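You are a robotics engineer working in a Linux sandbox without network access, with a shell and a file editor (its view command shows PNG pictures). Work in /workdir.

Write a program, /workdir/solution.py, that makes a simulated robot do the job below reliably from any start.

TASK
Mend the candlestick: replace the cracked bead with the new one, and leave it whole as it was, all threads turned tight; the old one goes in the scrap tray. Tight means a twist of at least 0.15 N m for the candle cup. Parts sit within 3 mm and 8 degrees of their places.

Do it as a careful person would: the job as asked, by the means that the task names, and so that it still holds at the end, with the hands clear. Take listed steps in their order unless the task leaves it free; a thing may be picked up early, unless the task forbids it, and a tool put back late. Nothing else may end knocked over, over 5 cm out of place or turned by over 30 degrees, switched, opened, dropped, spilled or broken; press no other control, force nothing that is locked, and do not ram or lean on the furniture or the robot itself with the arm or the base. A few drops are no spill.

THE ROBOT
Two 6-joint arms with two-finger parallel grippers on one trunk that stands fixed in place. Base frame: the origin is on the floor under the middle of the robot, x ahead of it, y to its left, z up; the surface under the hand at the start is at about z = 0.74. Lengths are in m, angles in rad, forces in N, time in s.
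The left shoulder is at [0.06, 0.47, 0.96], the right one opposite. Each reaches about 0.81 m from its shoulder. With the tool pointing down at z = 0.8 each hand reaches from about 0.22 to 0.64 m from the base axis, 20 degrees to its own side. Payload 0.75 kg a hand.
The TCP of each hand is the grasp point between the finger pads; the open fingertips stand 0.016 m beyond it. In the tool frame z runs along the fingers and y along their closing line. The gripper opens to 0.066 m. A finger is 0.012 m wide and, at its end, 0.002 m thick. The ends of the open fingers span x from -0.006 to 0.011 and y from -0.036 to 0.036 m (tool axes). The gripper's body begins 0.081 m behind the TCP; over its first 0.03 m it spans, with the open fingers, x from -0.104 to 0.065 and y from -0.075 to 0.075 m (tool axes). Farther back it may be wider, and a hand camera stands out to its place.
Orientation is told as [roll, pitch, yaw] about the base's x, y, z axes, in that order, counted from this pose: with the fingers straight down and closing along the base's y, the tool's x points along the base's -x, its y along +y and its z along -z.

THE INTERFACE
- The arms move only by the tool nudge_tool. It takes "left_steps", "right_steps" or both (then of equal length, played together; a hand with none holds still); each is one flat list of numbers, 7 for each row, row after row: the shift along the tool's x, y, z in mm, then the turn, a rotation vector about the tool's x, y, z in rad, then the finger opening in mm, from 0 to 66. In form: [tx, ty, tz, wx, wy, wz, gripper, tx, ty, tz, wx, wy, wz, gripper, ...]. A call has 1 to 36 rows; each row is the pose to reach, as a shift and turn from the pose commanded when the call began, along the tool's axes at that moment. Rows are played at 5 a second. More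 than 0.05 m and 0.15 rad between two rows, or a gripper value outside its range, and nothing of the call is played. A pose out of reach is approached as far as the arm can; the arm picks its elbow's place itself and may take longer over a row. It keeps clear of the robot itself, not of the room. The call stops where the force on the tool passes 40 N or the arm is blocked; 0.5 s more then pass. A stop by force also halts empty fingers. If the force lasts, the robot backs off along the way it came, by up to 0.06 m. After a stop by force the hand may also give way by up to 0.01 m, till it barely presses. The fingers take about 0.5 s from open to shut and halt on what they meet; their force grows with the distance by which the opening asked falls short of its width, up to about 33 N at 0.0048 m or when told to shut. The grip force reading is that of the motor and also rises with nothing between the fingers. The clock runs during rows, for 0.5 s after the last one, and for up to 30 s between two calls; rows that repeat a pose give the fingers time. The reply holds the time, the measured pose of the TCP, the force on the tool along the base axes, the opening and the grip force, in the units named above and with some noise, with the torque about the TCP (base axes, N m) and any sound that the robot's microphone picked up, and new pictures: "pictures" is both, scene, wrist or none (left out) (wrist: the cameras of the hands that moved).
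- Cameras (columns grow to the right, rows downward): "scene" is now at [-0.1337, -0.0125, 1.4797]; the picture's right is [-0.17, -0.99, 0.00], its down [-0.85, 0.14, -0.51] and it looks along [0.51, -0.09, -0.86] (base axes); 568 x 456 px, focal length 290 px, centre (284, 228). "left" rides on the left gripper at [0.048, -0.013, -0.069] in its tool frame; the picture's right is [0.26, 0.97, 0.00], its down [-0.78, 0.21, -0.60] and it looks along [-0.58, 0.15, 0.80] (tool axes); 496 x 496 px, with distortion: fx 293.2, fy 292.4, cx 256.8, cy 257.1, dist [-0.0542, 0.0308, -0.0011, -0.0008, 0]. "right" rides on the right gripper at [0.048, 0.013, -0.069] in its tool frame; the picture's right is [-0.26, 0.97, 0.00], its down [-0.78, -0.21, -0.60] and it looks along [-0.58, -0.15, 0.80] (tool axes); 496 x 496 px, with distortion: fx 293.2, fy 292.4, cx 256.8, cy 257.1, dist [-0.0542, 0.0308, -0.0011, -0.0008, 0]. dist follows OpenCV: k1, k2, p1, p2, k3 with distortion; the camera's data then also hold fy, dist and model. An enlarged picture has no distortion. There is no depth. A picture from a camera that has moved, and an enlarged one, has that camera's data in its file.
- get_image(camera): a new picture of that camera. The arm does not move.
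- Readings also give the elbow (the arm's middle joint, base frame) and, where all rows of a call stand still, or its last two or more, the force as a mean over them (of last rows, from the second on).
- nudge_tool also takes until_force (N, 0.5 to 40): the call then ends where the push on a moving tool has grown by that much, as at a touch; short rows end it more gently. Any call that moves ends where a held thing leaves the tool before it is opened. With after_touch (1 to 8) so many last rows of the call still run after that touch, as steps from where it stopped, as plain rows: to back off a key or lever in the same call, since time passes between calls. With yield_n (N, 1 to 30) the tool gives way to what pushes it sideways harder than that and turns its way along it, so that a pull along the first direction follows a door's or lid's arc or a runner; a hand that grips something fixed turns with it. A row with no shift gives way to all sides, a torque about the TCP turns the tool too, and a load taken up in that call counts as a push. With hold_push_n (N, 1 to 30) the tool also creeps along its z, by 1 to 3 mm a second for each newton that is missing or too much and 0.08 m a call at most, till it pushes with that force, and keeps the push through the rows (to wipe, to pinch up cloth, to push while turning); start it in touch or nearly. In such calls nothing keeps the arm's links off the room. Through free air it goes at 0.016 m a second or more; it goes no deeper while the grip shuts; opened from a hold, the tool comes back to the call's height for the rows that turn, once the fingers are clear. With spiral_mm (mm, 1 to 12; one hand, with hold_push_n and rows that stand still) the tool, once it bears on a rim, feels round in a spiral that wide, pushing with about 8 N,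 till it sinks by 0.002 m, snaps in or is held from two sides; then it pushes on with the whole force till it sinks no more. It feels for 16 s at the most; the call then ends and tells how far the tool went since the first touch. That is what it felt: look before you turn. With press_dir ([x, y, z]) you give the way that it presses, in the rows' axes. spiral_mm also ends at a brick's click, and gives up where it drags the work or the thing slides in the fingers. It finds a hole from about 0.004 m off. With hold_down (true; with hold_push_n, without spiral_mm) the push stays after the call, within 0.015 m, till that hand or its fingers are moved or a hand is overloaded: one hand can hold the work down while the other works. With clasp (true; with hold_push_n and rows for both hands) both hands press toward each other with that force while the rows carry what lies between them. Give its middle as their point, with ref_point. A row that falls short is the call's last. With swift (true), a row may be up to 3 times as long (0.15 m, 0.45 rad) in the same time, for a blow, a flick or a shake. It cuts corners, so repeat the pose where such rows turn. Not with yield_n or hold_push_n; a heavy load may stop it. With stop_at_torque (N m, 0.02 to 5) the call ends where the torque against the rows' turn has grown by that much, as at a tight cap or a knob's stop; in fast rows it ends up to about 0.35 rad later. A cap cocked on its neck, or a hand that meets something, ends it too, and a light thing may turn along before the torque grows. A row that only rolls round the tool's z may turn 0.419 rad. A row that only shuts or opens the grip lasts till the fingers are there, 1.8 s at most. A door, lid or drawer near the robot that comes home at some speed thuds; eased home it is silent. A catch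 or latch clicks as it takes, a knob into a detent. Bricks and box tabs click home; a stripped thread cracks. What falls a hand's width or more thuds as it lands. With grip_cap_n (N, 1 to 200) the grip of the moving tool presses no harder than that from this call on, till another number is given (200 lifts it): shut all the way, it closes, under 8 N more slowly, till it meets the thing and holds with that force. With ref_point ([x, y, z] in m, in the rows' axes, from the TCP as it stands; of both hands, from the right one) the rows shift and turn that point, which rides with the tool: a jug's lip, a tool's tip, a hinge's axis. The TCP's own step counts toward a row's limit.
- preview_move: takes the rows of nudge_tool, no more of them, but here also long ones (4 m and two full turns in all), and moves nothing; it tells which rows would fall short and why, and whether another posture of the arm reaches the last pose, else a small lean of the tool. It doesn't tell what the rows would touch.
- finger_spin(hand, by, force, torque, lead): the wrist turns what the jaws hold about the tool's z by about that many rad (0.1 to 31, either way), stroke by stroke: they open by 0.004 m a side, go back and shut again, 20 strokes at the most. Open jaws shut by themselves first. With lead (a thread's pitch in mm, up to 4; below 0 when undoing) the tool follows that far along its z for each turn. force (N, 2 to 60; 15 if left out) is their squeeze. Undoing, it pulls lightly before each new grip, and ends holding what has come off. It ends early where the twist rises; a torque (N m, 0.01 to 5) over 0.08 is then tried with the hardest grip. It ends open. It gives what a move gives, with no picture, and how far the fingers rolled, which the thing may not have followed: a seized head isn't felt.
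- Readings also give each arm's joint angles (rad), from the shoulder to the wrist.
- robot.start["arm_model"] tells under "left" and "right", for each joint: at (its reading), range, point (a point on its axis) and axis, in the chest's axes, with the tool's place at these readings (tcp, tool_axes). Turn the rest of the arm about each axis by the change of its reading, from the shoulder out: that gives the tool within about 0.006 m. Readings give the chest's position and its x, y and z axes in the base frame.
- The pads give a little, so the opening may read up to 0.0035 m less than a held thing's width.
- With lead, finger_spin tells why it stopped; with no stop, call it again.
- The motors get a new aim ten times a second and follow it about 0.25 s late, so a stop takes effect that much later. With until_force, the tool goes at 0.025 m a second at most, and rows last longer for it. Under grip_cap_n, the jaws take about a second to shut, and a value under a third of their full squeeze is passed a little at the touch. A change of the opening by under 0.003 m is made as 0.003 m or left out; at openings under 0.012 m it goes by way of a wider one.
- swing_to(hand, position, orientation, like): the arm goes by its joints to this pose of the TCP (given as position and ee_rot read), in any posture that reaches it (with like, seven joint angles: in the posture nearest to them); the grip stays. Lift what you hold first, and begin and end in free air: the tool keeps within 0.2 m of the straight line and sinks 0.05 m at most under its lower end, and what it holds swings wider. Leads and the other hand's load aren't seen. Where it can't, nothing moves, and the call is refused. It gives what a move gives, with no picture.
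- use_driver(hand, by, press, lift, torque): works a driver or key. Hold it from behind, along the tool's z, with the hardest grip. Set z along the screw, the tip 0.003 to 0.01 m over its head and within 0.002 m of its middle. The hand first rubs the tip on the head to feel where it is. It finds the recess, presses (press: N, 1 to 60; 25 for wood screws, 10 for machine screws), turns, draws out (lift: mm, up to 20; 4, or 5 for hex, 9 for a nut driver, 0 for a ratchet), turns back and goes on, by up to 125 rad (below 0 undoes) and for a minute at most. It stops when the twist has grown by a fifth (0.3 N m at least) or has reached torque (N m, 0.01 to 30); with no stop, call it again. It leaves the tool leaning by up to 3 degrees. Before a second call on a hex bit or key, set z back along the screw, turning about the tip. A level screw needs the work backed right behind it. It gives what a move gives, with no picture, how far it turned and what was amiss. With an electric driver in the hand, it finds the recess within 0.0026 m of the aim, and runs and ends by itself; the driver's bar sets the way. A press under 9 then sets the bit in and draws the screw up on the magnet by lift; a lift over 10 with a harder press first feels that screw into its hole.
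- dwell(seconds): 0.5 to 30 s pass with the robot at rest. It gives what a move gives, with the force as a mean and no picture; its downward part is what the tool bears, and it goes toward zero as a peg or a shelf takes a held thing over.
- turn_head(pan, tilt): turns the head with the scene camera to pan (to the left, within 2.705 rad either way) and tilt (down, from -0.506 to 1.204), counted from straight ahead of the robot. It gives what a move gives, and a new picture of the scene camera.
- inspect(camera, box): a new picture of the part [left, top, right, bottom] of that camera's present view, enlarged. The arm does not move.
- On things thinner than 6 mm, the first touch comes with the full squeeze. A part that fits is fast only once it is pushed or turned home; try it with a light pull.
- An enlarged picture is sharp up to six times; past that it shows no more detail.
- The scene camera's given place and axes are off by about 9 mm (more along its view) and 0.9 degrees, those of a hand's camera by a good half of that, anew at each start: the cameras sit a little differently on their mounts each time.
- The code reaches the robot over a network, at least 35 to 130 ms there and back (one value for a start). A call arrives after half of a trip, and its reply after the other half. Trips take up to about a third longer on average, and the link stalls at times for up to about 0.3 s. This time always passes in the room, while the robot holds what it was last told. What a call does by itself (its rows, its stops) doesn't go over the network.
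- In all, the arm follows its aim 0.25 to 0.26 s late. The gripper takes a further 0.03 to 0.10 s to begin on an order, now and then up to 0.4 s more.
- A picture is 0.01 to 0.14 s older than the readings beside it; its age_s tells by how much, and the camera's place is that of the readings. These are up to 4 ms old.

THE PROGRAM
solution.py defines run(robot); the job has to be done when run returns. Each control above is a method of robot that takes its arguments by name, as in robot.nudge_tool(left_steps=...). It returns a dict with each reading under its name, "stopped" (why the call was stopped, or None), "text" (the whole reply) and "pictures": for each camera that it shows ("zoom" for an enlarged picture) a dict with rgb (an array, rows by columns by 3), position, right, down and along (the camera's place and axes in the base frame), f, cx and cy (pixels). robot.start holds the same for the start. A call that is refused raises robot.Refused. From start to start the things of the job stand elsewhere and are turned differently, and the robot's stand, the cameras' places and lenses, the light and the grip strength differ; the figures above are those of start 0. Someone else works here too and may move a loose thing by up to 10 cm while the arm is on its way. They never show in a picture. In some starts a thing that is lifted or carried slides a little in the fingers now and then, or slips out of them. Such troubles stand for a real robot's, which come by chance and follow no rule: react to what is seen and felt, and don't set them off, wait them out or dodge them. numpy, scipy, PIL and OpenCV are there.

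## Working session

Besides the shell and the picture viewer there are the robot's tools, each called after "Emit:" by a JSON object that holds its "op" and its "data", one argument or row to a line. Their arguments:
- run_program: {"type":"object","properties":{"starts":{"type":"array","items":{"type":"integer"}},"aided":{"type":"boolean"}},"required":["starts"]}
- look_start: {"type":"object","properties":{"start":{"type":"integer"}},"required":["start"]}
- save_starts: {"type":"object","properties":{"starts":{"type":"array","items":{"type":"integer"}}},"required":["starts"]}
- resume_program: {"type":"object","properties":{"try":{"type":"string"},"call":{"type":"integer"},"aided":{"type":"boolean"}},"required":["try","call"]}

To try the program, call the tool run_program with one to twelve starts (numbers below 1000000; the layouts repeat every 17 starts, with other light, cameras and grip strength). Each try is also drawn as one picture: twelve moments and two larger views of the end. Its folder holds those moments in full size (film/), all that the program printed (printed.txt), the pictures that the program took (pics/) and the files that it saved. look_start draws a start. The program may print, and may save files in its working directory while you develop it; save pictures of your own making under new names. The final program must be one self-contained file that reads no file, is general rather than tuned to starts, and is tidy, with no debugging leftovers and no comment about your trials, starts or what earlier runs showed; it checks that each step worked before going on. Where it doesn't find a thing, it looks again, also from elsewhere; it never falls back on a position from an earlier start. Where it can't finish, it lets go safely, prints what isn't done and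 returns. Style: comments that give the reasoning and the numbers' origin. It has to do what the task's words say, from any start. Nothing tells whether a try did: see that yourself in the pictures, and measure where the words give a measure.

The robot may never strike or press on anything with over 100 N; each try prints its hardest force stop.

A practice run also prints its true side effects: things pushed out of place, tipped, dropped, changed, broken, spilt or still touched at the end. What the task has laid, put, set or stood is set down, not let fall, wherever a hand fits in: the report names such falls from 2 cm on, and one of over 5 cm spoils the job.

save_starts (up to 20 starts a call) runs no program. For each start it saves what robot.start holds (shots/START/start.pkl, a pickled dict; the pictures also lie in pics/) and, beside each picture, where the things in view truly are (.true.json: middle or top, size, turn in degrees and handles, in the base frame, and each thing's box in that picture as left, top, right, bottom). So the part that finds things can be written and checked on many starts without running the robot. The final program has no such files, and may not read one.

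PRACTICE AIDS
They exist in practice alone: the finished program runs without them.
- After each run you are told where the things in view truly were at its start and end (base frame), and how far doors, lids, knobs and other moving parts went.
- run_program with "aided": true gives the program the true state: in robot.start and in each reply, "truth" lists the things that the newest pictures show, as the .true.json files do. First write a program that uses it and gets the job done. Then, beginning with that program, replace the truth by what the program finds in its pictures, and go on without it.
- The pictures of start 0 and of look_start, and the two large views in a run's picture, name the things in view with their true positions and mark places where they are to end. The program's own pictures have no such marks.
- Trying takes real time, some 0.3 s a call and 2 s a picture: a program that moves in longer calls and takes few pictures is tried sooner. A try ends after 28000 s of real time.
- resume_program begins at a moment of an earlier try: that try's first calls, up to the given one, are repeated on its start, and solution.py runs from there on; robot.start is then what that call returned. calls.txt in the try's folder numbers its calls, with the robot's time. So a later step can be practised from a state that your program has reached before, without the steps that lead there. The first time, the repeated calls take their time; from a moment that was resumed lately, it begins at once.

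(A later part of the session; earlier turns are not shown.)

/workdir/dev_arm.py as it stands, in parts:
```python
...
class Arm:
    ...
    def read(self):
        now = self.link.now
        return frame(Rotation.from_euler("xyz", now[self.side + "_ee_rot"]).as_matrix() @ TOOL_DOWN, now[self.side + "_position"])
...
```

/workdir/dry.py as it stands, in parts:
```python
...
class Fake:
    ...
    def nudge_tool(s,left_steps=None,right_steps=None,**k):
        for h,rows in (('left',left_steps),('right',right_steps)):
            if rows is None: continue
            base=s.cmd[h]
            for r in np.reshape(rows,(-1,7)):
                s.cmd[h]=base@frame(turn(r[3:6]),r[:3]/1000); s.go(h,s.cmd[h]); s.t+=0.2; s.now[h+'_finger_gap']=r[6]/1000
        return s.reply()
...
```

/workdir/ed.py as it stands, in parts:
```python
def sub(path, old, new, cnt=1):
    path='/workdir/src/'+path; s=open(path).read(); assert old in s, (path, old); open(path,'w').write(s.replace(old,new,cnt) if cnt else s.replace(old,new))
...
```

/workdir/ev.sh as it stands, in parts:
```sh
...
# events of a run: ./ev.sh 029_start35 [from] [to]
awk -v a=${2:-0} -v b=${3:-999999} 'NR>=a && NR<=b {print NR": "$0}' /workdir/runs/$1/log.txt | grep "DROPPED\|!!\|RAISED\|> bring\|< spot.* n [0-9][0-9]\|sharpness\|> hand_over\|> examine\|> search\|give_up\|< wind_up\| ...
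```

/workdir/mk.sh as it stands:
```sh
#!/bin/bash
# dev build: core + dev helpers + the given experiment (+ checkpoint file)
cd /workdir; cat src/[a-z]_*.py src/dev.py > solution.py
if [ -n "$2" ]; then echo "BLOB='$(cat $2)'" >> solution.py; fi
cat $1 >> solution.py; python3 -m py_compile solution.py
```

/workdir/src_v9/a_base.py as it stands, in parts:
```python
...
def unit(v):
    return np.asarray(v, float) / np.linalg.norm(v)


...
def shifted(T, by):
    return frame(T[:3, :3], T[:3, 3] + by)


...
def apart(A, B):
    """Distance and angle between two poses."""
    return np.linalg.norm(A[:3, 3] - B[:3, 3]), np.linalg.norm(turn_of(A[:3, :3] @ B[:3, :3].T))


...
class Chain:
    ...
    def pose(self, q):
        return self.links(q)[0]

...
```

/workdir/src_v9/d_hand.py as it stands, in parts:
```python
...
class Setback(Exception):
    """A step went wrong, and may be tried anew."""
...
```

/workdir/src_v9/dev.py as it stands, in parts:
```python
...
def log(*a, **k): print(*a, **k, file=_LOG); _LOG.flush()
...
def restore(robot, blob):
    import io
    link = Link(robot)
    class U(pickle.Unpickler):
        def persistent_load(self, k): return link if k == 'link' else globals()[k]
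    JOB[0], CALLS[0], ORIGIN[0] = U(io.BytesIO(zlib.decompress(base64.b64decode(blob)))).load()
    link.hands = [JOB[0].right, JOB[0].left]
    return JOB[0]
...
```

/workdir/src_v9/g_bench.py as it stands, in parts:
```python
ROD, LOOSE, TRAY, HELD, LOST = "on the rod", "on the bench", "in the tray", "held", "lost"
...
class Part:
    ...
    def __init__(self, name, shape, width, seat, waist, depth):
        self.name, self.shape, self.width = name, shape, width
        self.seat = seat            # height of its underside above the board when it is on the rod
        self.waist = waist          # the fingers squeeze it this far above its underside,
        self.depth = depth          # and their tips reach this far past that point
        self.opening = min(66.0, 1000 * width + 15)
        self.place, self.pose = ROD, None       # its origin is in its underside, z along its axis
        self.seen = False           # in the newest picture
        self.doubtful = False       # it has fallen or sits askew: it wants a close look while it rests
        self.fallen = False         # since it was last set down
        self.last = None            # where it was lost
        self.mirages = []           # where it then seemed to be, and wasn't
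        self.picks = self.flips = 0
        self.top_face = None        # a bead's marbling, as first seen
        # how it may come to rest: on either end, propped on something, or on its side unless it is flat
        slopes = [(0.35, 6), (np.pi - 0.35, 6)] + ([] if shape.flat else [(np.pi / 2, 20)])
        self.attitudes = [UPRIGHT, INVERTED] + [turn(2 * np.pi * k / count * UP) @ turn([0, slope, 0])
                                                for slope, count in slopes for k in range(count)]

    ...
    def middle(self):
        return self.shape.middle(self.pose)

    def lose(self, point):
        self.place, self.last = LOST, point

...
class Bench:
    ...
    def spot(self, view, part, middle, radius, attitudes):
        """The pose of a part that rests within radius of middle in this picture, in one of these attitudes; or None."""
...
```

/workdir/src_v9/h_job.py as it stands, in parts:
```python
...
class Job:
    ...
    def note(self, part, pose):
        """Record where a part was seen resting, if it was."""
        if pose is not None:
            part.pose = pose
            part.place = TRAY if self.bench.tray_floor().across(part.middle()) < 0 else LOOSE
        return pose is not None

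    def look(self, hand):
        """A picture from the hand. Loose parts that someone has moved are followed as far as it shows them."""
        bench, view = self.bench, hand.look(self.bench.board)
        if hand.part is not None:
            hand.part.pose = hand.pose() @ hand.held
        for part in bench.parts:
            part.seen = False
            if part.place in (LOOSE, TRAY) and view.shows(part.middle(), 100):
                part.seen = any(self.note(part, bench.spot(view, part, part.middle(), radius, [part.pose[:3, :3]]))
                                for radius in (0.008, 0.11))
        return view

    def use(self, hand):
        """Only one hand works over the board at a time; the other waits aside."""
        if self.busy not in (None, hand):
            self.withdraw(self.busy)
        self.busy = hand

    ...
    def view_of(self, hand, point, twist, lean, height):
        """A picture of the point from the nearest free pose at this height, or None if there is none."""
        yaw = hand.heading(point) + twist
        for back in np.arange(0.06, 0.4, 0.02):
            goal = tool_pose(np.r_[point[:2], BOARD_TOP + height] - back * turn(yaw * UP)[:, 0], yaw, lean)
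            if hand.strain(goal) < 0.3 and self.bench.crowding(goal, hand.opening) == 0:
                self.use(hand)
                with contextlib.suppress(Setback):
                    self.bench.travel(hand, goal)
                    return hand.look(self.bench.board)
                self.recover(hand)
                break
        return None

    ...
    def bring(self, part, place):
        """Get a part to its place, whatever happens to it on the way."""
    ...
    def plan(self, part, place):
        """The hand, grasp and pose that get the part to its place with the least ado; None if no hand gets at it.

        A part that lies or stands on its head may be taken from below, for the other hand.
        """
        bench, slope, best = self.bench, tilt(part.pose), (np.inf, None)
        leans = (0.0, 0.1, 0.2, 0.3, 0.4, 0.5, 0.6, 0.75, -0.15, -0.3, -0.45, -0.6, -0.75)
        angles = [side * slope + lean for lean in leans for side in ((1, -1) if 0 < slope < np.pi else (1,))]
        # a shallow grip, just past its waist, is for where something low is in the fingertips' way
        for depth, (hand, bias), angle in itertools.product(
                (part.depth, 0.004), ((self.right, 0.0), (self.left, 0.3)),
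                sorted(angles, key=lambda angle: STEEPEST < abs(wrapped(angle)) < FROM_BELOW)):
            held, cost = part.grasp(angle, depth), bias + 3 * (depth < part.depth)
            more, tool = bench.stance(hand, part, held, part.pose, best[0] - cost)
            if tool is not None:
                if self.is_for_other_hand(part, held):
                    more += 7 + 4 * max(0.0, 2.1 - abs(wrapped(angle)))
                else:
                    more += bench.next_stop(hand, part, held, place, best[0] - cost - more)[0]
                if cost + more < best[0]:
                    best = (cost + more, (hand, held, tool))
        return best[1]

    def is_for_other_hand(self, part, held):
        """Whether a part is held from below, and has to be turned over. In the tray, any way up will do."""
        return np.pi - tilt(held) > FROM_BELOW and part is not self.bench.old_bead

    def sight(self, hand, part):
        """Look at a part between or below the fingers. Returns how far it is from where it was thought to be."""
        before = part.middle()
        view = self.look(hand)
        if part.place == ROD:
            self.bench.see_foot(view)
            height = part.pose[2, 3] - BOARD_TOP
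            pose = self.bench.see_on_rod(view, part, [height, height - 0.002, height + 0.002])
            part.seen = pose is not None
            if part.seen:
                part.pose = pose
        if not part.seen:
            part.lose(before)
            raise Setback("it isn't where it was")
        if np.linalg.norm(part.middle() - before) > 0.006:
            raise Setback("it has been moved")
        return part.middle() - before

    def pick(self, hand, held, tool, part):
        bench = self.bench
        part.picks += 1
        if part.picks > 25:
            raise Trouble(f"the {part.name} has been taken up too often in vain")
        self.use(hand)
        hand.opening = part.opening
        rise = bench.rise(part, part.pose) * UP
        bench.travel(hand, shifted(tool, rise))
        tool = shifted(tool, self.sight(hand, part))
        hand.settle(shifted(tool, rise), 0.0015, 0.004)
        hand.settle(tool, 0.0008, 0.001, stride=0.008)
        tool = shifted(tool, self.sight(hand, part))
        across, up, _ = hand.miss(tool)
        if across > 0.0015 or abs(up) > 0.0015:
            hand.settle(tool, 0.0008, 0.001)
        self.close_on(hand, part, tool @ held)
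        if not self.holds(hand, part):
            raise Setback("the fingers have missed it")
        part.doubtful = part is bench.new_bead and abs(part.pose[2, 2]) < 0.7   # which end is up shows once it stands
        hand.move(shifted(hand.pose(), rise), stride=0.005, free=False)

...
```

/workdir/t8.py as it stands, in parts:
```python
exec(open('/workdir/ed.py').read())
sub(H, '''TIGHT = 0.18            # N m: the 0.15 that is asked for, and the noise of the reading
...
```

```bash
cd /workdir && awk 'NR>=625 && NR<=648' runs/052_start84/log.txt | sed 's/  */ /g; s/ t=[0-9.]* r=[0-9]*//; s/| cracked.*//; s/| collar.*//' | cut -c1-200;  awk 'NR>=530 && NR<=546' runs/052_start84/log.txt | sed 's/  */ /g; s/ t=[0-9.]* r=[0-9]*//; s/| cracked.*//; s/| collar.*//' | cut -c1-230
```

```text
 < look shot 113 board False fingers 2 tcp [ -72.7 -121.7 31.7] gap 0.0431 | foot [ 0. -1. 56.] y-90.0 t0 | cup [ -75. -122. 19.] y-73.0 t0 | pan [ 1. -1. 103.] y-76.0 t0 
 < sight candle cup on the bench mid [ -75.1 -122.5 18.3] off [ 0.3 -0.3 -0.1] foot [ 0.4 -0.6 0. ]
 < grip (0, 15) F [1.6, 0.9, -0.6] gap 0.0267 gf 12.6
 < move r #373 to [ -72.1 -121.5 82. ] miss 1.4 -0.3 0.006 F [-1.5, -1.5, -3.1] gap 0.0267 gf 12.2
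 > put (right, candle cup, on the rod) #373
 < look shot 114 board True fingers 2 tcp [ -73.3 -122.5 81.7] gap 0.0267 | foot [ 0. -1. 56.] y-90.0 t0 | cup [ -75. -124. 69.] y-73.0 t0 | pan [ 1. -1. 103.] y-76.0 t0 
 < see_held held mid [ 3.3 -0.4 13.7] axis [ 0.002 -0.003 -1. ] world mid [ -76.3 -124. 68. ] merits [1.68 0.86 1.67 0. 0.91 0. 0.86 0.59 0.83]
 > thread (right, candle cup, T[ 0.4 -0.6 102. ]z[0. 0. 1.]) #374
 < travel r #375 to [ 2.9 1.7 157.7] miss 1.8 -2.1 0.008 F [-2.6, -3.3, -2.5] gap 0.0267 gf 12.5 twist -0.13 q [ 0.79 0.41 1.52 -0.02 1.21 0.12]
 < look shot 115 board True fingers 2 tcp [ 2. 0.4 155.6] gap 0.0267 | foot [ 0. -1. 56.] y-90.0 t0 | cup [ 1. -2. 142.] y-55.0 t0 | pan [ 1. -1. 103.] y-76.0 t0 
 < see_held held mid [ 3.5 -0.2 13.7] axis [ 0.003 -0.002 -1. ] world mid [ -0.8 -2. 141.9] merits [1.69 0.82 1.7 0.59 0.86 0.55 0.91 0.57 0.95]
 < move r #377 to [ 3.4 1.7 149.7] miss 0.8 0.4 0.002 F [0.2, -1.0, -1.0] gap 0.0267 gf 12.4
 < move r #378 to [ 3.4 1.7 149.7] miss 1.4 0.8 0.003 F [3.7, 4.2, -1.4] gap 0.0267 gf 12.5
 < move r #379 to [ 3.4 1.7 149.7] miss 1.5 -0.2 0.008 F [4.9, 4.4, -0.2] gap 0.0267 gf 12.1
 < move r #380 to [ 3.4 1.7 149.7] miss 0.6 -0.3 0.003 F [1.5, 0.7, -0.6] gap 0.0267 gf 11.9
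 < move r #381 to [ 3.4 1.7 137.7] miss 3.7 6.4 0.018 F [3.4, 2.4, 5.4] gap 0.0267 gf 12.6
 < look shot 116 board True fingers 2 tcp [ 6.4 3.9 144.1] gap 0.0267 | foot [ 0. -1. 56.] y-90.0 t0 | cup [ 5. 1. 131.] y-55.0 t7 | pan [ 1. -1. 103.] y-76.0 t0 
 < see_held held mid [ 3.7 -0.1 13.2] axis [-0.127 0.002 -0.992] world mid [ 3.7 1.8 130.9] merits [0.92 1.74 0.98 0.96 0.73 0.62 0.68 0.66 0.75]
 < move r #383 to [ 2.2 0.7 137. ] miss 3.6 7.4 0.019 F [5.5, 3.4, 3.9] gap 0.0267 gf 12.5
 < look shot 117 board True fingers 2 tcp [ 5. 3. 144.5] gap 0.0267 | foot [ 0. -1. 56.] y-90.0 t0 | cup [ 5. 1. 131.] y-56.0 t6 | pan [ 1. -1. 103.] y-76.0 t0 
 < see_held held mid [ 3.7 -0.4 13. ] axis [-0.234 -0.001 -0.972] world mid [ 3.7 1.7 131.1] merits [1.11 1.73 0.98 0.8 0.79 0.49 0.72 0.52 0.75]
 < thread RAISED Setback: it doesn't go down over the rod
 < put RAISED Setback: it doesn't go down over the rod
 > recover (right) #384
 < see_held held mid [ 4.2 0.8 13.9] axis [-0.042 -0.002 -0.999] world mid [-18.3 -62.4 46.7] merits [1.18 0.8 1.19 0.82 1.05 0.55 0.92 0.4 0.86]
 > thread (right, drip pan, T[ 0.4 -0.7 98. ]z[0. 0. 1.]) #315
 < travel r #316 to [ 3.7 0.8 144.6] miss 1.8 -1.0 0.002 F [-2.1, -2.2, -1.1] gap 0.0552 gf 12.8 twist -0.12 q [ 0.79 0.4 1.59 -0.03 1.11 0.12]
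 < look shot 94 board True fingers 2 tcp [ 3.4 -1.1 143.8] gap 0.0552 | foot [ 0. -1. 56.] y-90.0 t0 | cup [ -75. -122. 19.] y-73.0 t0 | pan [ 2. -4. 130.] y-172.0 t3 
 < see_held held mid [ 5.4 0.5 11.3] axis [-0.042 -0.002 -0.999] world mid [ -0.9 -3.7 132.3] merits [1.23 1.23 1.42 0.84 1.24 0.51 1.03 0.41 0.92]
 < move r #318 to [ 4.7 1.9 134. ] miss 0.6 1.3 0.002 F [0.6, 0.1, -0.7] gap 0.0552 gf 12.8
 < move r #319 to [ 4.7 1.9 134. ] miss 1.3 1.2 0.004 F [2.0, 0.3, -0.5] gap 0.0552 gf 13.0
 < move r #320 to [ 4.7 1.9 134. ] miss 0.9 1.1 0.002 F [0.7, 1.3, -0.6] gap 0.0552 gf 12.5
 < move r #321 to [ 4.7 1.9 134. ] miss 0.9 1.0 0.002 F [1.3, 1.0, -0.7] gap 0.0552 gf 12.0
 < move r #322 to [ 4.7 1.9 134. ] miss 0.6 -0.4 0.002 F [-0.9, -0.1, -0.8] gap 0.0552 gf 13.1
 < move r #323 to [ 4.7 1.9 120. ] miss 2.1 3.4 0.008 F [-1.8, -1.8, 4.4] gap 0.0552 gf 13.3
 < look shot 95 board True fingers 2 tcp [ 5.7 3.8 123.4] gap 0.0552 | foot [ 1. -1. 56.] y-90.0 t0 | cup [ -75. -122. 19.] y-73.0 t0 | pan [ 3. 0. 111.] y-178.0 t34 
 < see_held held mid [ 5.4 0.5 11.3] axis [-0.042 -0.002 -0.999] world mid [ 1.5 1.3 111.9] merits [0.39 0.4 0.44 0.53 0.38 1.13 0.43 0.68 0.52]
 < move r #325 to [ 4.7 1.9 113.5] miss 3.0 5.8 0.015 F [-1.3, -0.5, 3.8] gap 0.0552 gf 12.7
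 < look shot 96 board True fingers 2 tcp [ 6. 4.7 119.3] gap 0.0552 | foot [ 1. -1. 56.] y-90.0 t0 | cup [ -75. -122. 19.] y-73.0 t0 | pan [ 3. 1. 111.] y178.0 t33 
 < see_held held mid [ 5.4 0.5 11.3] axis [-0.042 -0.002 -0.999] world mid [ 1.8 2.3 107.7] merits [0.38 0.41 0.34 0.5 0.44 1.2 0.45 0.68 0.35]
 < thread RAISED Setback: it doesn't go down over the rod
```

```bash
cd /workdir && python3 - <<'EOF'
exec(open('/workdir/ed.py').read())
sub(H,'''                part.seen = any(self.note(part, bench.spot(view, part, part.middle(), radius, [part.pose[:3, :3]]))
                                for radius in (0.008, 0.11))
''','''                steep = unit(view.pose[:3, 3] - part.middle())[2] > 0.4     # a flat view doesn't tell near from far
                part.seen = any(self.note(part, bench.spot(view, part, part.middle(), radius, [part.pose[:3, :3]]))
                                for radius in ((0.008, 0.11) if steep else (0.008,)))
''')
sub(H,"    def sight(self, hand, part):","    def sight(self, hand, part, needed=True):")
sub(H,"        if not part.seen:\n            part.lose(before)","        if needed and not part.seen:\n            part.lose(before)")
sub(H,'''        tool = shifted(tool, self.sight(hand, part))
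        across, up, _''','''        # down here the hand's shadow may hide it; then the fingers' gap has to tell
        tool = shifted(tool, self.sight(hand, part, needed=False))
        across, up, _''')
sub(H,'''        self.use(hand)
        hand.opening = part.opening
        rise''','''        part.vain_grasps.append(tool)
        self.use(hand)
        hand.opening = part.opening
        rise''')
sub(H,'''            raise Setback("the fingers have missed it")
''','''            raise Setback("the fingers have missed it")
        part.vain_grasps = []
''')
sub(H,'''            if tool is not None:
                if self.is_for_other_hand(part, held):
''','''            if tool is not None:
                # a grasp that has failed twice gives way to others
                failures = sum(np.less(apart(tool, vain), (0.02, 0.3)).all() for vain in part.vain_grasps)
                more += 2 * max(failures - 1, 0)
                if self.is_for_other_hand(part, held):
''')
sub(G,'''        self.picks = self.flips = 0
''','''        self.picks = self.flips = 0
        self.vain_grasps = []       # the hand's poses in the tries to take it, since it was last taken
''')
EOF
grep -n "the fingers have missed" src/h_job.py; ls runs/052_start90/ck_* | tail -32 | head -8
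```

```text
296:            raise Setback("the fingers have missed it")
539:            raise Setback("the fingers have missed the cup")
runs/052_start90/ck_114_examine_pan.txt
runs/052_start90/ck_118_bring_collar.txt
runs/052_start90/ck_136_bring_bead.txt
runs/052_start90/ck_155_bring_bead.txt
runs/052_start90/ck_179_bring_collar.txt
runs/052_start90/ck_197_examine_collar.txt
runs/052_start90/ck_223_bring_pan.txt
runs/052_start90/ck_246_bring_cup.txt
```

```bash
cd /workdir && ls runs/052_start90/ck_2[5-9]* && cat > x52.py <<'EOF'
def body(robot):
    j = restore(robot, BLOB); b = j.bench
    for p in b.parts: p.vain_grasps = []
    j.bring(b.cup, ROD)
    log('ON ROD', [(p.name, p.place) for p in b.parts])
    j.bring(b.old_bead, TRAY); j.use(None)
EOF
./mk.sh x52.py runs/052_start90/ck_277_examine_cup.txt
```

```text
runs/052_start90/ck_257_examine_cup.txt
runs/052_start90/ck_277_examine_cup.txt
runs/052_start90/ck_28_at_foot_unscrew.txt
runs/052_start90/ck_290_examine_cup.txt
```

Emit:
{"op": "resume_program", "data": {
  "try": "052_start90",
  "call": 277,
  "aided": true
}}

```text
start 90: the program ran to its end; ended at 640 s after 41 calls; force stops 0; side effects: none; picture: runs/053_start90/film.png
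truly, at the start (base frame, m): silver stem middle [0.43, -0.048, 0.791], turned -90.0 degrees; gilt collar middle [0.43, -0.048, 0.81], turned -90.0 degrees; new bead middle [0.401, 0.081, 0.765], turned -102.0 degrees; drip pan middle [0.43, -0.048, 0.855], turned -90.0 degrees; candle cup middle [0.43, -0.048, 0.873], turned -90.0 degrees; cracked bead middle [0.43, -0.048, 0.828], turned -90.0 degrees; candle scrap top [0.49, -0.228, 0.756], turned -90.0 degrees; candlestick foot middle [0.43, -0.048, 0.808], turned -90.0 degrees; repair board middle [0.43, -0.048, 0.75], turned -90.0 degrees; scrap tray middle [0.49, -0.228, 0.766], turned -90.0 degrees
truly, at the end (base frame, m): silver stem middle [0.43, -0.048, 0.791], turned -90.0 degrees; gilt collar middle [0.43, -0.048, 0.81], turned -90.0 degrees; new bead middle [0.43, -0.048, 0.828], turned -156.0 degrees; drip pan middle [0.43, -0.047, 0.855], turned -49.0 degrees; candle cup middle [0.43, -0.048, 0.877], turned 116.0 degrees; cracked bead middle [0.49, -0.227, 0.769], turned -145.0 degrees; candle scrap top [0.49, -0.228, 0.756], turned -90.0 degrees; scrap tray middle [0.49, -0.228, 0.766], turned -90.0 degrees; candlestick foot middle [0.43, -0.048, 0.808], turned -90.0 degrees
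```

```bash
cd /workdir && cat src/[a-z]_*.py > solution.py && python3 -m py_compile solution.py && cp solution.py final_b.py && rm -rf src_v9 && cp -r src src_v9 && awk 'length>120' solution.py | wc -l; grep -n -i "trial\|earlier run\|start [0-9]\|debug\|truth\|open(\|pickle\|print(" solution.py; python3 -m pyflakes solution.py 2>&1 | head; wc -l solution.py; diff final_a.py final_b.py | grep "^>" | wc -l
```

```text
0
342:    The readings differ from the truth by an offset in each joint, by joints that give under the
2022:        print("The candlestick is mended, and the cracked bead lies in the scrap tray.")
2025:        print(f"Stopped, because {reason}. Not done: {'; '.join(job.left_undone()) or 'the last check'}.")
python3.13: No module named pyflakes
2025 solution.py
68
```

Emit:
{"op": "run_program", "data": {
  "starts": [101,308,824,1031,1136,1342]
}}

```text
start 101: the program ran to its end; ended at 1343 s after 807 calls; force stops 0; side effects: none; picture: runs/054_start101/film.png
truly, at the start (base frame, m): silver stem middle [0.38, -0.148, 0.791], turned -90.0 degrees; new bead middle [0.355, 0.049, 0.765], turned -90.0 degrees; drip pan middle [0.38, -0.148, 0.855], turned -90.0 degrees; candle cup middle [0.38, -0.148, 0.873], turned -90.0 degrees; candle scrap top [0.44, -0.328, 0.756], turned -90.0 degrees; scrap tray middle [0.44, -0.328, 0.766], turned -90.0 degrees; candlestick foot middle [0.38, -0.148, 0.808], turned -90.0 degrees; repair board middle [0.38, -0.148, 0.75], turned -90.0 degrees; candlestick leaflet middle [0.717, -0.121, 0.873], turned -75.0 degrees
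truly, at the end (base frame, m): silver stem middle [0.379, -0.147, 0.791], turned -100.0 degrees; gilt collar middle [0.379, -0.148, 0.81], turned -101.0 degrees; new bead middle [0.379, -0.148, 0.828], turned -140.0 degrees; drip pan middle [0.379, -0.148, 0.855], turned -104.0 degrees; candle cup middle [0.379, -0.147, 0.873], turned -144.0 degrees; cracked bead middle [0.437, -0.325, 0.769], turned -125.0 degrees; candle scrap top [0.44, -0.327, 0.756], turned -90.0 degrees; scrap tray middle [0.44, -0.327, 0.766], turned -90.0 degrees; candlestick foot middle [0.379, -0.147, 0.808], turned -99.0 degrees; repair board middle [0.38, -0.147, 0.75], turned -90.0 degrees; nail brush middle [0.712, 0.55, 0.917], turned -90.0 degrees
The candlestick is mended, and the cracked bead lies in the scrap tray.

start 308: the program ran to its end; ended at 877 s after 572 calls; force stops 0; side effects: none; picture: runs/054_start308/film.png
truly, at the start (base frame, m): silver stem middle [0.38, -0.048, 0.791], turned -90.0 degrees; gilt collar middle [0.38, -0.048, 0.81], turned -90.0 degrees; new bead middle [0.481, 0.002, 0.765], turned 122.0 degrees; drip pan middle [0.38, -0.048, 0.855], turned -90.0 degrees; candle cup middle [0.38, -0.048, 0.873], turned -90.0 degrees; cracked bead middle [0.38, -0.048, 0.828], turned -90.0 degrees; candle scrap top [0.44, -0.228, 0.756], turned -90.0 degrees; candlestick foot middle [0.38, -0.048, 0.808], turned -90.0 degrees; repair board middle [0.38, -0.048, 0.75], turned -90.0 degrees; scrap tray middle [0.44, -0.228, 0.766], turned -90.0 degrees
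truly, at the end (base frame, m): silver stem middle [0.379, -0.047, 0.791], turned -97.0 degrees; gilt collar middle [0.379, -0.047, 0.81], turned -98.0 degrees; new bead middle [0.379, -0.047, 0.828], turned 113.0 degrees; drip pan middle [0.379, -0.047, 0.855], turned -101.0 degrees; candle cup middle [0.379, -0.046, 0.873], turned -40.0 degrees; cracked bead middle [0.439, -0.226, 0.769], turned -144.0 degrees; candle scrap top [0.44, -0.227, 0.756], turned -90.0 degrees; scrap tray middle [0.44, -0.227, 0.766], turned -90.0 degrees; candlestick foot middle [0.379, -0.046, 0.808], turned -96.0 degrees; repair board middle [0.38, -0.047, 0.75], turned -90.0 degrees
The candlestick is mended, and the cracked bead lies in the scrap tray.

start 824: the program ran to its end; ended at 1100 s after 258 calls; force stops 0; side effects: none; picture: runs/054_start824/film.png
truly, at the start (base frame, m): silver stem middle [0.48, -0.098, 0.791], turned -90.0 degrees; gilt collar middle [0.48, -0.098, 0.81], turned -90.0 degrees; new bead middle [0.442, 0.056, 0.765], turned 45.0 degrees; drip pan middle [0.48, -0.098, 0.855], turned -90.0 degrees; candle cup middle [0.48, -0.098, 0.873], turned -90.0 degrees; cracked bead middle [0.48, -0.098, 0.828], turned -90.0 degrees; candle scrap top [0.54, -0.278, 0.756], turned -90.0 degrees; candlestick foot middle [0.48, -0.098, 0.808], turned -90.0 degrees; repair board middle [0.48, -0.098, 0.75], turned -90.0 degrees; scrap tray middle [0.54, -0.278, 0.766], turned -90.0 degrees
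truly, at the end (base frame, m): silver stem middle [0.48, -0.097, 0.791], turned -88.0 degrees; gilt collar middle [0.48, -0.097, 0.81], turned -88.0 degrees; new bead middle [0.442, 0.056, 0.765], turned 45.0 degrees; gilt collar middle [0.48, -0.097, 0.845], turned -93.0 degrees; drip pan middle [0.531, -0.035, 0.771], turned 65.0 degrees; candle cup middle [0.518, -0.025, 0.766], turned 6.0 degrees; cracked bead middle [0.48, -0.097, 0.828], turned -88.0 degrees; candle scrap top [0.54, -0.278, 0.756], turned -90.0 degrees; scrap tray middle [0.54, -0.278, 0.766], turned -90.0 degrees; candlestick foot middle [0.48, -0.097, 0.808], turned -90.0 degrees; repair board middle [0.48, -0.098, 0.75], turned -90.0 degrees
Stopped, because the candle cup isn't to be found. Not done: the candle cup isn't on the rod; the cracked bead isn't in the tray; the new bead isn't on the rod; the cup isn't turned tight.

start 1031: the program ran to its end; ended at 914 s after 620 calls; force stops 0; side effects: none; picture: runs/054_start1031/film.png
truly, at the start (base frame, m): silver stem middle [0.38, -0.048, 0.791], turned -90.0 degrees; new bead middle [0.497, 0.063, 0.765], turned -29.0 degrees; drip pan middle [0.38, -0.048, 0.855], turned -90.0 degrees; candle cup middle [0.38, -0.048, 0.873], turned -90.0 degrees; candle scrap top [0.44, -0.228, 0.756], turned -90.0 degrees; scrap tray middle [0.44, -0.228, 0.766], turned -90.0 degrees; candlestick foot middle [0.38, -0.048, 0.808], turned -90.0 degrees; repair board middle [0.38, -0.048, 0.75], turned -90.0 degrees
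truly, at the end (base frame, m): silver stem middle [0.38, -0.05, 0.791], turned -101.0 degrees; gilt collar middle [0.38, -0.05, 0.81], turned -103.0 degrees; new bead middle [0.38, -0.05, 0.828], turned -59.0 degrees; drip pan middle [0.38, -0.05, 0.855], turned -107.0 degrees; candle cup middle [0.381, -0.05, 0.873], turned -104.0 degrees; cracked bead middle [0.438, -0.229, 0.769], turned -146.0 degrees; candle scrap top [0.44, -0.229, 0.756], turned -90.0 degrees; scrap tray middle [0.44, -0.229, 0.766], turned -90.0 degrees; candlestick foot middle [0.381, -0.05, 0.808], turned -100.0 degrees; repair board middle [0.381, -0.049, 0.75], turned -90.0 degrees
The candlestick is mended, and the cracked bead lies in the scrap tray.

start 1136: the program ran to its end; ended at 880 s after 612 calls; force stops 0; side effects: none; picture: runs/054_start1136/film.png
truly, at the start (base frame, m): silver stem middle [0.38, -0.048, 0.791], turned -90.0 degrees; gilt collar middle [0.38, -0.048, 0.81], turned -90.0 degrees; new bead middle [0.458, 0.096, 0.765], turned -64.0 degrees; drip pan middle [0.38, -0.048, 0.855], turned -90.0 degrees; candle cup middle [0.38, -0.048, 0.873], turned -90.0 degrees; cracked bead middle [0.38, -0.048, 0.828], turned -90.0 degrees; candle scrap top [0.44, -0.228, 0.756], turned -90.0 degrees; candlestick foot middle [0.38, -0.048, 0.808], turned -90.0 degrees; scrap tray middle [0.44, -0.228, 0.766], turned -90.0 degrees; repair board middle [0.38, -0.048, 0.75], turned -90.0 degrees; candlestick leaflet middle [0.734, 0.055, 0.873], turned -83.0 degrees
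truly, at the end (base frame, m): silver stem middle [0.379, -0.048, 0.791], turned -101.0 degrees; gilt collar middle [0.378, -0.049, 0.81], turned -102.0 degrees; new bead middle [0.379, -0.049, 0.828], turned -114.0 degrees; drip pan middle [0.378, -0.049, 0.855], turned -106.0 degrees; candle cup middle [0.379, -0.048, 0.873], turned -7.0 degrees; cracked bead middle [0.444, -0.227, 0.769], turned -144.0 degrees; candle scrap top [0.44, -0.228, 0.756], turned -90.0 degrees; scrap tray middle [0.44, -0.228, 0.766], turned -90.0 degrees; candlestick foot middle [0.379, -0.048, 0.808], turned -100.0 degrees; repair board middle [0.38, -0.048, 0.75], turned -90.0 degrees
The candlestick is mended, and the cracked bead lies in the scrap tray.

start 1342: the program ran to its end; ended at 984 s after 650 calls; force stops 0; side effects: none; picture: runs/054_start1342/film.png
truly, at the start (base frame, m): silver stem middle [0.38, -0.148, 0.791], turned -90.0 degrees; gilt collar middle [0.38, -0.148, 0.81], turned -90.0 degrees; new bead middle [0.355, 0.049, 0.765], turned -90.0 degrees; drip pan middle [0.38, -0.148, 0.855], turned -90.0 degrees; candle cup middle [0.38, -0.148, 0.873], turned -90.0 degrees; cracked bead middle [0.38, -0.148, 0.828], turned -90.0 degrees; candle scrap top [0.44, -0.328, 0.756], turned -90.0 degrees; scrap tray middle [0.44, -0.328, 0.766], turned -90.0 degrees; candlestick foot middle [0.38, -0.148, 0.808], turned -90.0 degrees; repair board middle [0.38, -0.148, 0.75], turned -90.0 degrees
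truly, at the end (base frame, m): silver stem middle [0.379, -0.146, 0.791], turned -96.0 degrees; gilt collar middle [0.379, -0.146, 0.81], turned -97.0 degrees; new bead middle [0.379, -0.147, 0.828], turned -117.0 degrees; gilt collar middle [0.379, -0.147, 0.845], turned -29.0 degrees; drip pan middle [0.379, -0.147, 0.855], turned -119.0 degrees; candle cup middle [0.379, -0.146, 0.873], turned -91.0 degrees; cracked bead middle [0.438, -0.326, 0.769], turned -125.0 degrees; candle scrap top [0.44, -0.327, 0.756], turned -90.0 degrees; scrap tray middle [0.44, -0.327, 0.766], turned -90.0 degrees; candlestick foot middle [0.379, -0.146, 0.808], turned -96.0 degrees; repair board middle [0.38, -0.147, 0.75], turned -90.0 degrees; nail brush middle [0.712, 0.55, 0.917], turned -90.0 degrees
The candlestick is mended, and the cracked bead lies in the scrap tray.
```

View /workdir/runs/054_start824/film.png

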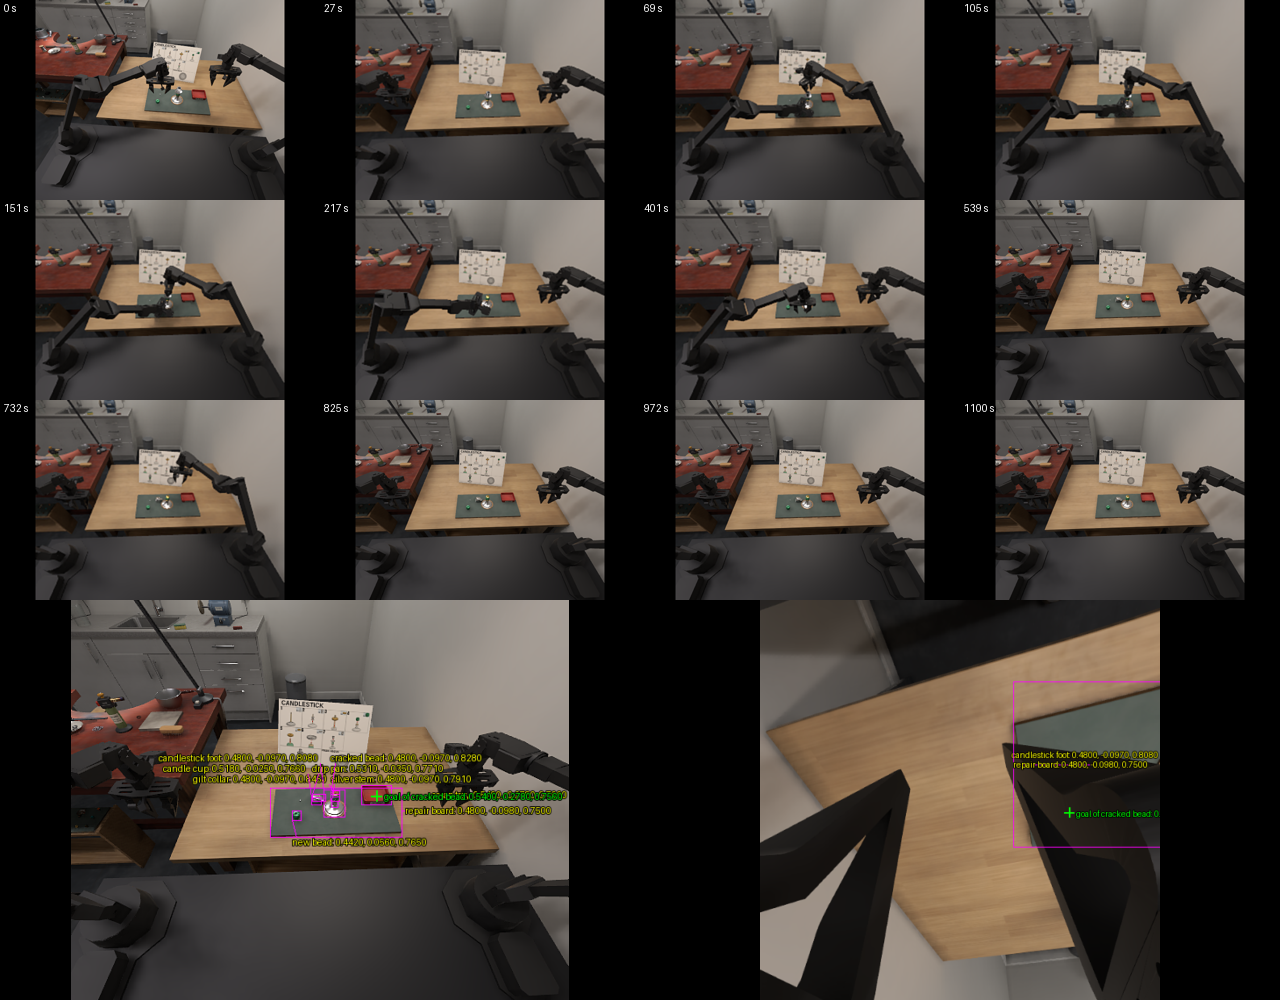

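```bash
cd /workdir && cat > seq.py <<'EOF'
import sys
L=[l.split() for l in open(f'/workdir/runs/{sys.argv[1]}/calls.txt') if l[0].isdigit()]
s='';n=0
for c,t,_,k in [l[:4] for l in L]:
    if k=='nudge_tool': n+=1
    else:
        s+=(f'{n}n ' if n else '')+f'{k[:2]}#{c} '; n=0
print(s)
EOF
python3 seq.py 054_start824; ls runs/054_start824/pics/*.png | xargs -n1 basename | tr '\n' ' ' | sed 's/.png//g'; cat mont.py
```

```text
sw#1 1n sw#3 1n tu#5 ge#6 in#7 1n ge#9 1n ge#11 1n ge#13 1n ge#15 2n ge#18 1n ge#20 1n ge#22 1n ge#24 1n ge#26 in#27 in#28 2n ge#31 1n ge#33 4n ge#38 1n ge#40 1n ge#42 38n ge#81 18n ge#100 2n ge#103 4n ge#108 4n ge#113 2n ge#116 in#117 1n ge#119 in#120 1n ge#122 in#123 2n ge#126 in#127 1n ge#129 in#130 1n ge#132 in#133 2n ge#136 1n ge#138 in#139 1n ge#141 1n ge#143 1n ge#145 1n ge#147 in#148 1n ge#150 in#151 1n ge#153 in#154 2n ge#157 in#158 2n ge#161 1n ge#163 in#164 1n ge#166 1n ge#168 1n ge#170 1n ge#172 2n ge#175 1n ge#177 1n ge#179 1n ge#181 2n ge#184 1n ge#186 in#187 1n ge#189 1n ge#191 1n ge#193 1n ge#195 in#196 1n ge#198 in#199 1n ge#201 in#202 2n ge#205 in#206 1n ge#208 in#209 2n ge#212 1n ge#214 in#215 1n ge#217 1n ge#219 1n ge#221 1n ge#223 2n ge#226 1n ge#228 1n ge#230 1n ge#232 2n ge#235 1n ge#237 in#238 1n ge#240 1n ge#242 1n ge#244 1n ge#246 2n ge#249 1n ge#251 1n ge#253 1n ge#255 
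000_left 000_right 000_scene 006_scene 007_scene 008_zoom 010_right 013_right 016_right 018_right 022_left 025_left 028_left 030_left 033_left 034_zoom 035_zoom 039_left 041_left 048_right 051_right 053_right 105_right 128_left 131_left 137_right 143_left 147_right 148_zoom 151_right 152_zoom 155_right 156_zoom 160_left 161_zoom 164_left 165_zoom 167_left 168_zoom 172_left 174_scene 175_zoom 178_right 180_right 183_right 185_right 186_zoom 188_right 189_zoom 191_right 192_zoom 196_left 197_zoom 200_left 203_scene 204_zoom 207_right 209_right 211_right 214_right 217_left 219_left 222_left 224_left 227_left 229_scene 230_zoom 232_right 235_right 237_right 239_right 240_zoom 242_right 243_zoom 245_right 246_zoom 250_left 251_zoom 253_left 254_zoom 257_left 260_scene 261_zoom 263_right 266_right 268_right 270_right 273_left 276_left 278_left 280_left 283_left 285_scene 286_zoom 288_right 290_right 293_right 295_right 298_left 300_left 302_left 305_left import sys
from PIL import Image, ImageDraw
# usage: mont.py cols size files...
cols=int(sys.argv[1]); sz=int(sys.argv[2]); fs=sys.argv[3:]
rows=(len(fs)+cols-1)//cols
W=Image.new('RGB',(cols*sz,rows*sz))
for i,f in enumerate(fs):
    im=Image.open(f).convert('RGB'); k=sz/max(im.size); im=im.resize((int(im.width*k),int(im.height*k)),Image.LANCZOS)
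    ImageDraw.Draw(im).text((3,3),f.split('/')[-1],fill=(255,255,0))
    W.paste(im,((i%cols)*sz,(i//cols)*sz))
W.save('/workdir/m.png')
```

```bash
cd /workdir && P=runs/054_start824/pics; python3 mont.py 4 330 $P/053_right.png $P/105_right.png $P/128_left.png $P/131_left.png $P/137_right.png $P/143_left.png $P/147_right.png $P/148_zoom.png $P/152_zoom.png $P/156_zoom.png $P/161_zoom.png $P/175_zoom.png; sed -n 81,116p runs/054_start824/calls.txt | tr '\n' ';'
```

```text
81 173.6 s get_image;82 178.0 s nudge_tool;83 179.5 s nudge_tool;84 181.5 s nudge_tool;85 182.6 s nudge_tool;86 186.8 s nudge_tool;87 188.0 s nudge_tool;88 192.1 s nudge_tool;89 193.7 s nudge_tool;90 197.9 s nudge_tool;91 199.0 s nudge_tool;92 203.2 s nudge_tool;93 205.3 s nudge_tool;94 206.5 s nudge_tool;95 208.5 s nudge_tool;96 213.7 s nudge_tool;97 217.5 s nudge_tool;98 219.4 s nudge_tool;99 221.3 s nudge_tool;100 221.4 s get_image;101 223.8 s nudge_tool;102 225.1 s nudge_tool;103 225.2 s get_image;104 227.9 s nudge_tool;105 229.4 s nudge_tool;106 235.0 s nudge_tool;107 237.8 s nudge_tool;108 237.8 s get_image;109 239.1 s nudge_tool;110 246.1 s nudge_tool;111 249.8 s nudge_tool;112 255.3 s nudge_tool;113 255.3 s get_image;114 268.1 s nudge_tool;115 273.4 s nudge_tool;116 273.4 s get_image;
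```

View /workdir/m.png

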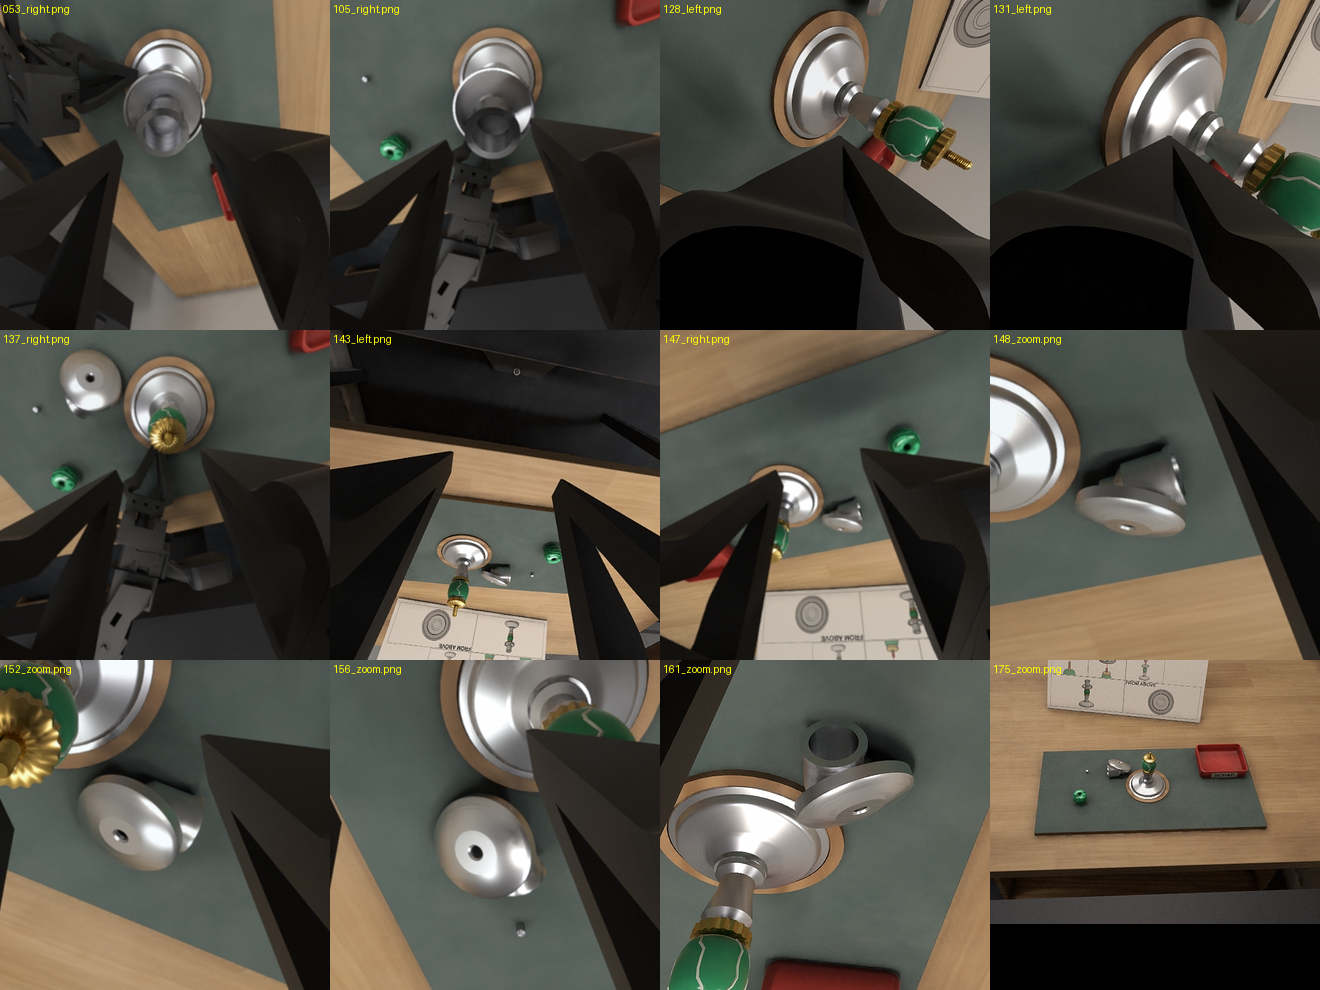

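```bash
cd /workdir && cat > solution.py <<'EOF'
def show(tag, r):
    T = {t["name"]: (t.get("centre"), t.get("tilt"), t.get("yaw")) for t in r.get("truth") or [] if t["name"] in ("candle cup", "drip pan", "candlestick foot")}
    print(tag, r["t"], r["right_position"], r["right_ee_rot"], r["right_contact_force"], r["right_finger_gap"], r["right_grasp_force"], T, [l for l in r["text"].split("\n") if "heard" in l or "stopped" in l])
def run(robot):
    show("start", robot.start)
    show("pic", robot.get_image(camera="right"))
    robot.get_image(camera="left")
    robot.inspect(camera="scene", box=[230, 190, 350, 300])
    show("open", robot.nudge_tool(right_steps=[0, 0, 0, 0, 0, 0, 42] * 2, pictures="wrist"))
    robot.get_image(camera="left")
EOF
```

```text
(no output)
```

Emit:
{"op": "resume_program", "data": {
  "try": "054_start824",
  "call": 90,
  "aided": true
}}

```text
start 824: the program crashed; ended at 198 s after 1 calls; force stops 0; side effects: candle foot is still touched; candle sconce is still touched; picture: runs/055_start824/film.png
truly, at the start (base frame, m): silver stem middle [0.48, -0.098, 0.791], turned -90.0 degrees; gilt collar middle [0.48, -0.098, 0.81], turned -90.0 degrees; new bead middle [0.442, 0.056, 0.765], turned 45.0 degrees; drip pan middle [0.48, -0.098, 0.855], turned -90.0 degrees; candle cup middle [0.48, -0.098, 0.873], turned -90.0 degrees; cracked bead middle [0.48, -0.098, 0.828], turned -90.0 degrees; candle scrap top [0.54, -0.278, 0.756], turned -90.0 degrees; candlestick foot middle [0.48, -0.098, 0.808], turned -90.0 degrees; repair board middle [0.48, -0.098, 0.75], turned -90.0 degrees; scrap tray middle [0.54, -0.278, 0.766], turned -90.0 degrees
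truly, at the end (base frame, m): silver stem middle [0.481, -0.097, 0.79], turned -88.0 degrees; new bead middle [0.442, 0.056, 0.765], turned 45.0 degrees; drip pan middle [0.482, -0.097, 0.854], turned -87.0 degrees; candle cup middle [0.48, -0.093, 0.878], turned 120.0 degrees; cracked bead middle [0.481, -0.097, 0.827], turned -87.0 degrees; candle scrap top [0.54, -0.278, 0.756], turned -90.0 degrees; candlestick foot middle [0.481, -0.097, 0.808], turned -89.0 degrees; repair board middle [0.48, -0.098, 0.75], turned -90.0 degrees; scrap tray middle [0.54, -0.278, 0.766], turned -90.0 degrees; candlestick leaflet middle [0.831, -0.067, 0.873], turned -100.0 degrees
start 197.9 [0.4803, -0.0885, 0.8918] [0.0, 0.044, -3.138] [6.9, 6.2, 4.4] 0.0265 18.3 {'drip pan': ([0.482, -0.097, 0.854], 0, -87.0), 'candle cup': ([0.48, -0.093, 0.879], 1, 120.0), 'candlestick foot': ([0.481, -0.097, 0.808], 0, -89.0)} []
Traceback (most recent call last):
  File "solution.py", line 6, in run
    show("pic", robot.get_image(camera="right"))
    ~~~~^^^^^^^^^^^^^^^^^^^^^^^^^^^^^^^^^^^^^^^^
  File "solution.py", line 3, in show
    print(tag, r["t"], r["right_position"], r["right_ee_rot"], r["right_contact_force"], r["right_finger_gap"], r["right_grasp_force"], T, [l for l in r["text"].split("\n") if "heard" in l or "stopped" in l])
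               ~^^^^^
KeyError: 't'
```

```bash
cd /workdir && cat > solution.py <<'EOF'
def show(tag, r):
    T = {t["name"]: (t.get("centre"), t.get("tilt"), t.get("yaw")) for t in r.get("truth") or [] if t["name"] in ("candle cup", "drip pan", "candlestick foot")}
    print(tag, [r.get(k) for k in ("t", "right_position", "right_ee_rot", "right_contact_force", "right_finger_gap", "right_grasp_force")], T, [l for l in r["text"].split("\n") if "heard" in l or "stopped" in l])
def run(robot):
    show("start", robot.start)
    robot.get_image(camera="right")
    robot.get_image(camera="left")
    robot.inspect(camera="scene", box=[230, 190, 350, 300])
    show("open", robot.nudge_tool(right_steps=[0, 0, 0, 0, 0, 0, 42] * 2, pictures="wrist"))
    robot.get_image(camera="left")
    robot.inspect(camera="scene", box=[230, 190, 350, 300])
EOF
```

```text
(no output)
```

Emit:
{"op": "resume_program", "data": {
  "try": "054_start824",
  "call": 90,
  "aided": true
}}

```text
start 824: the program ran to its end; ended at 199 s after 6 calls; force stops 0; side effects: candle foot is still touched; candle sconce is still touched; picture: runs/056_start824/film.png
truly, at the start (base frame, m): silver stem middle [0.48, -0.098, 0.791], turned -90.0 degrees; gilt collar middle [0.48, -0.098, 0.81], turned -90.0 degrees; new bead middle [0.442, 0.056, 0.765], turned 45.0 degrees; drip pan middle [0.48, -0.098, 0.855], turned -90.0 degrees; candle cup middle [0.48, -0.098, 0.873], turned -90.0 degrees; cracked bead middle [0.48, -0.098, 0.828], turned -90.0 degrees; candle scrap top [0.54, -0.278, 0.756], turned -90.0 degrees; candlestick foot middle [0.48, -0.098, 0.808], turned -90.0 degrees; repair board middle [0.48, -0.098, 0.75], turned -90.0 degrees; scrap tray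 middle [0.54, -0.278, 0.766], turned -90.0 degrees
truly, at the end (base frame, m): silver stem middle [0.481, -0.097, 0.79], turned -88.0 degrees; gilt collar middle [0.481, -0.097, 0.809], turned -87.0 degrees; new bead middle [0.442, 0.056, 0.765], turned 45.0 degrees; drip pan middle [0.482, -0.097, 0.854], turned -87.0 degrees; candle cup middle [0.479, -0.089, 0.877], turned 121.0 degrees; cracked bead middle [0.481, -0.097, 0.827], turned -87.0 degrees; candle scrap top [0.54, -0.278, 0.756], turned -90.0 degrees; candlestick foot middle [0.481, -0.097, 0.808], turned -89.0 degrees; repair board middle [0.48, -0.098, 0.75], turned -90.0 degrees; scrap tray middle [0.54, -0.278, 0.766], turned -90.0 degrees; candlestick leaflet middle [0.831, -0.067, 0.873], turned -100.0 degrees
start [197.9, [0.4803, -0.0885, 0.8918], [0.0, 0.044, -3.138], [6.9, 6.2, 4.4], 0.0265, 18.3] {'drip pan': ([0.482, -0.097, 0.854], 0, -87.0), 'candle cup': ([0.48, -0.093, 0.879], 1, 120.0), 'candlestick foot': ([0.481, -0.097, 0.808], 0, -89.0)} []
open [199.2, [0.4798, -0.089, 0.8918], [0.002, 0.042, -3.138], [-3.4, -2.2, -1.4], 0.0415, 0.3] {'drip pan': ([0.482, -0.097, 0.854], 0, -87.0), 'candle cup': ([0.479, -0.089, 0.877], 14, 121.0), 'candlestick foot': ([0.481, -0.097, 0.808], 0, -89.0)} []
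```

```bash
cd /workdir && python3 mont.py 3 430 $(ls runs/056_start824/pics/*.png | tail -6)
```

```text
(no output)
```

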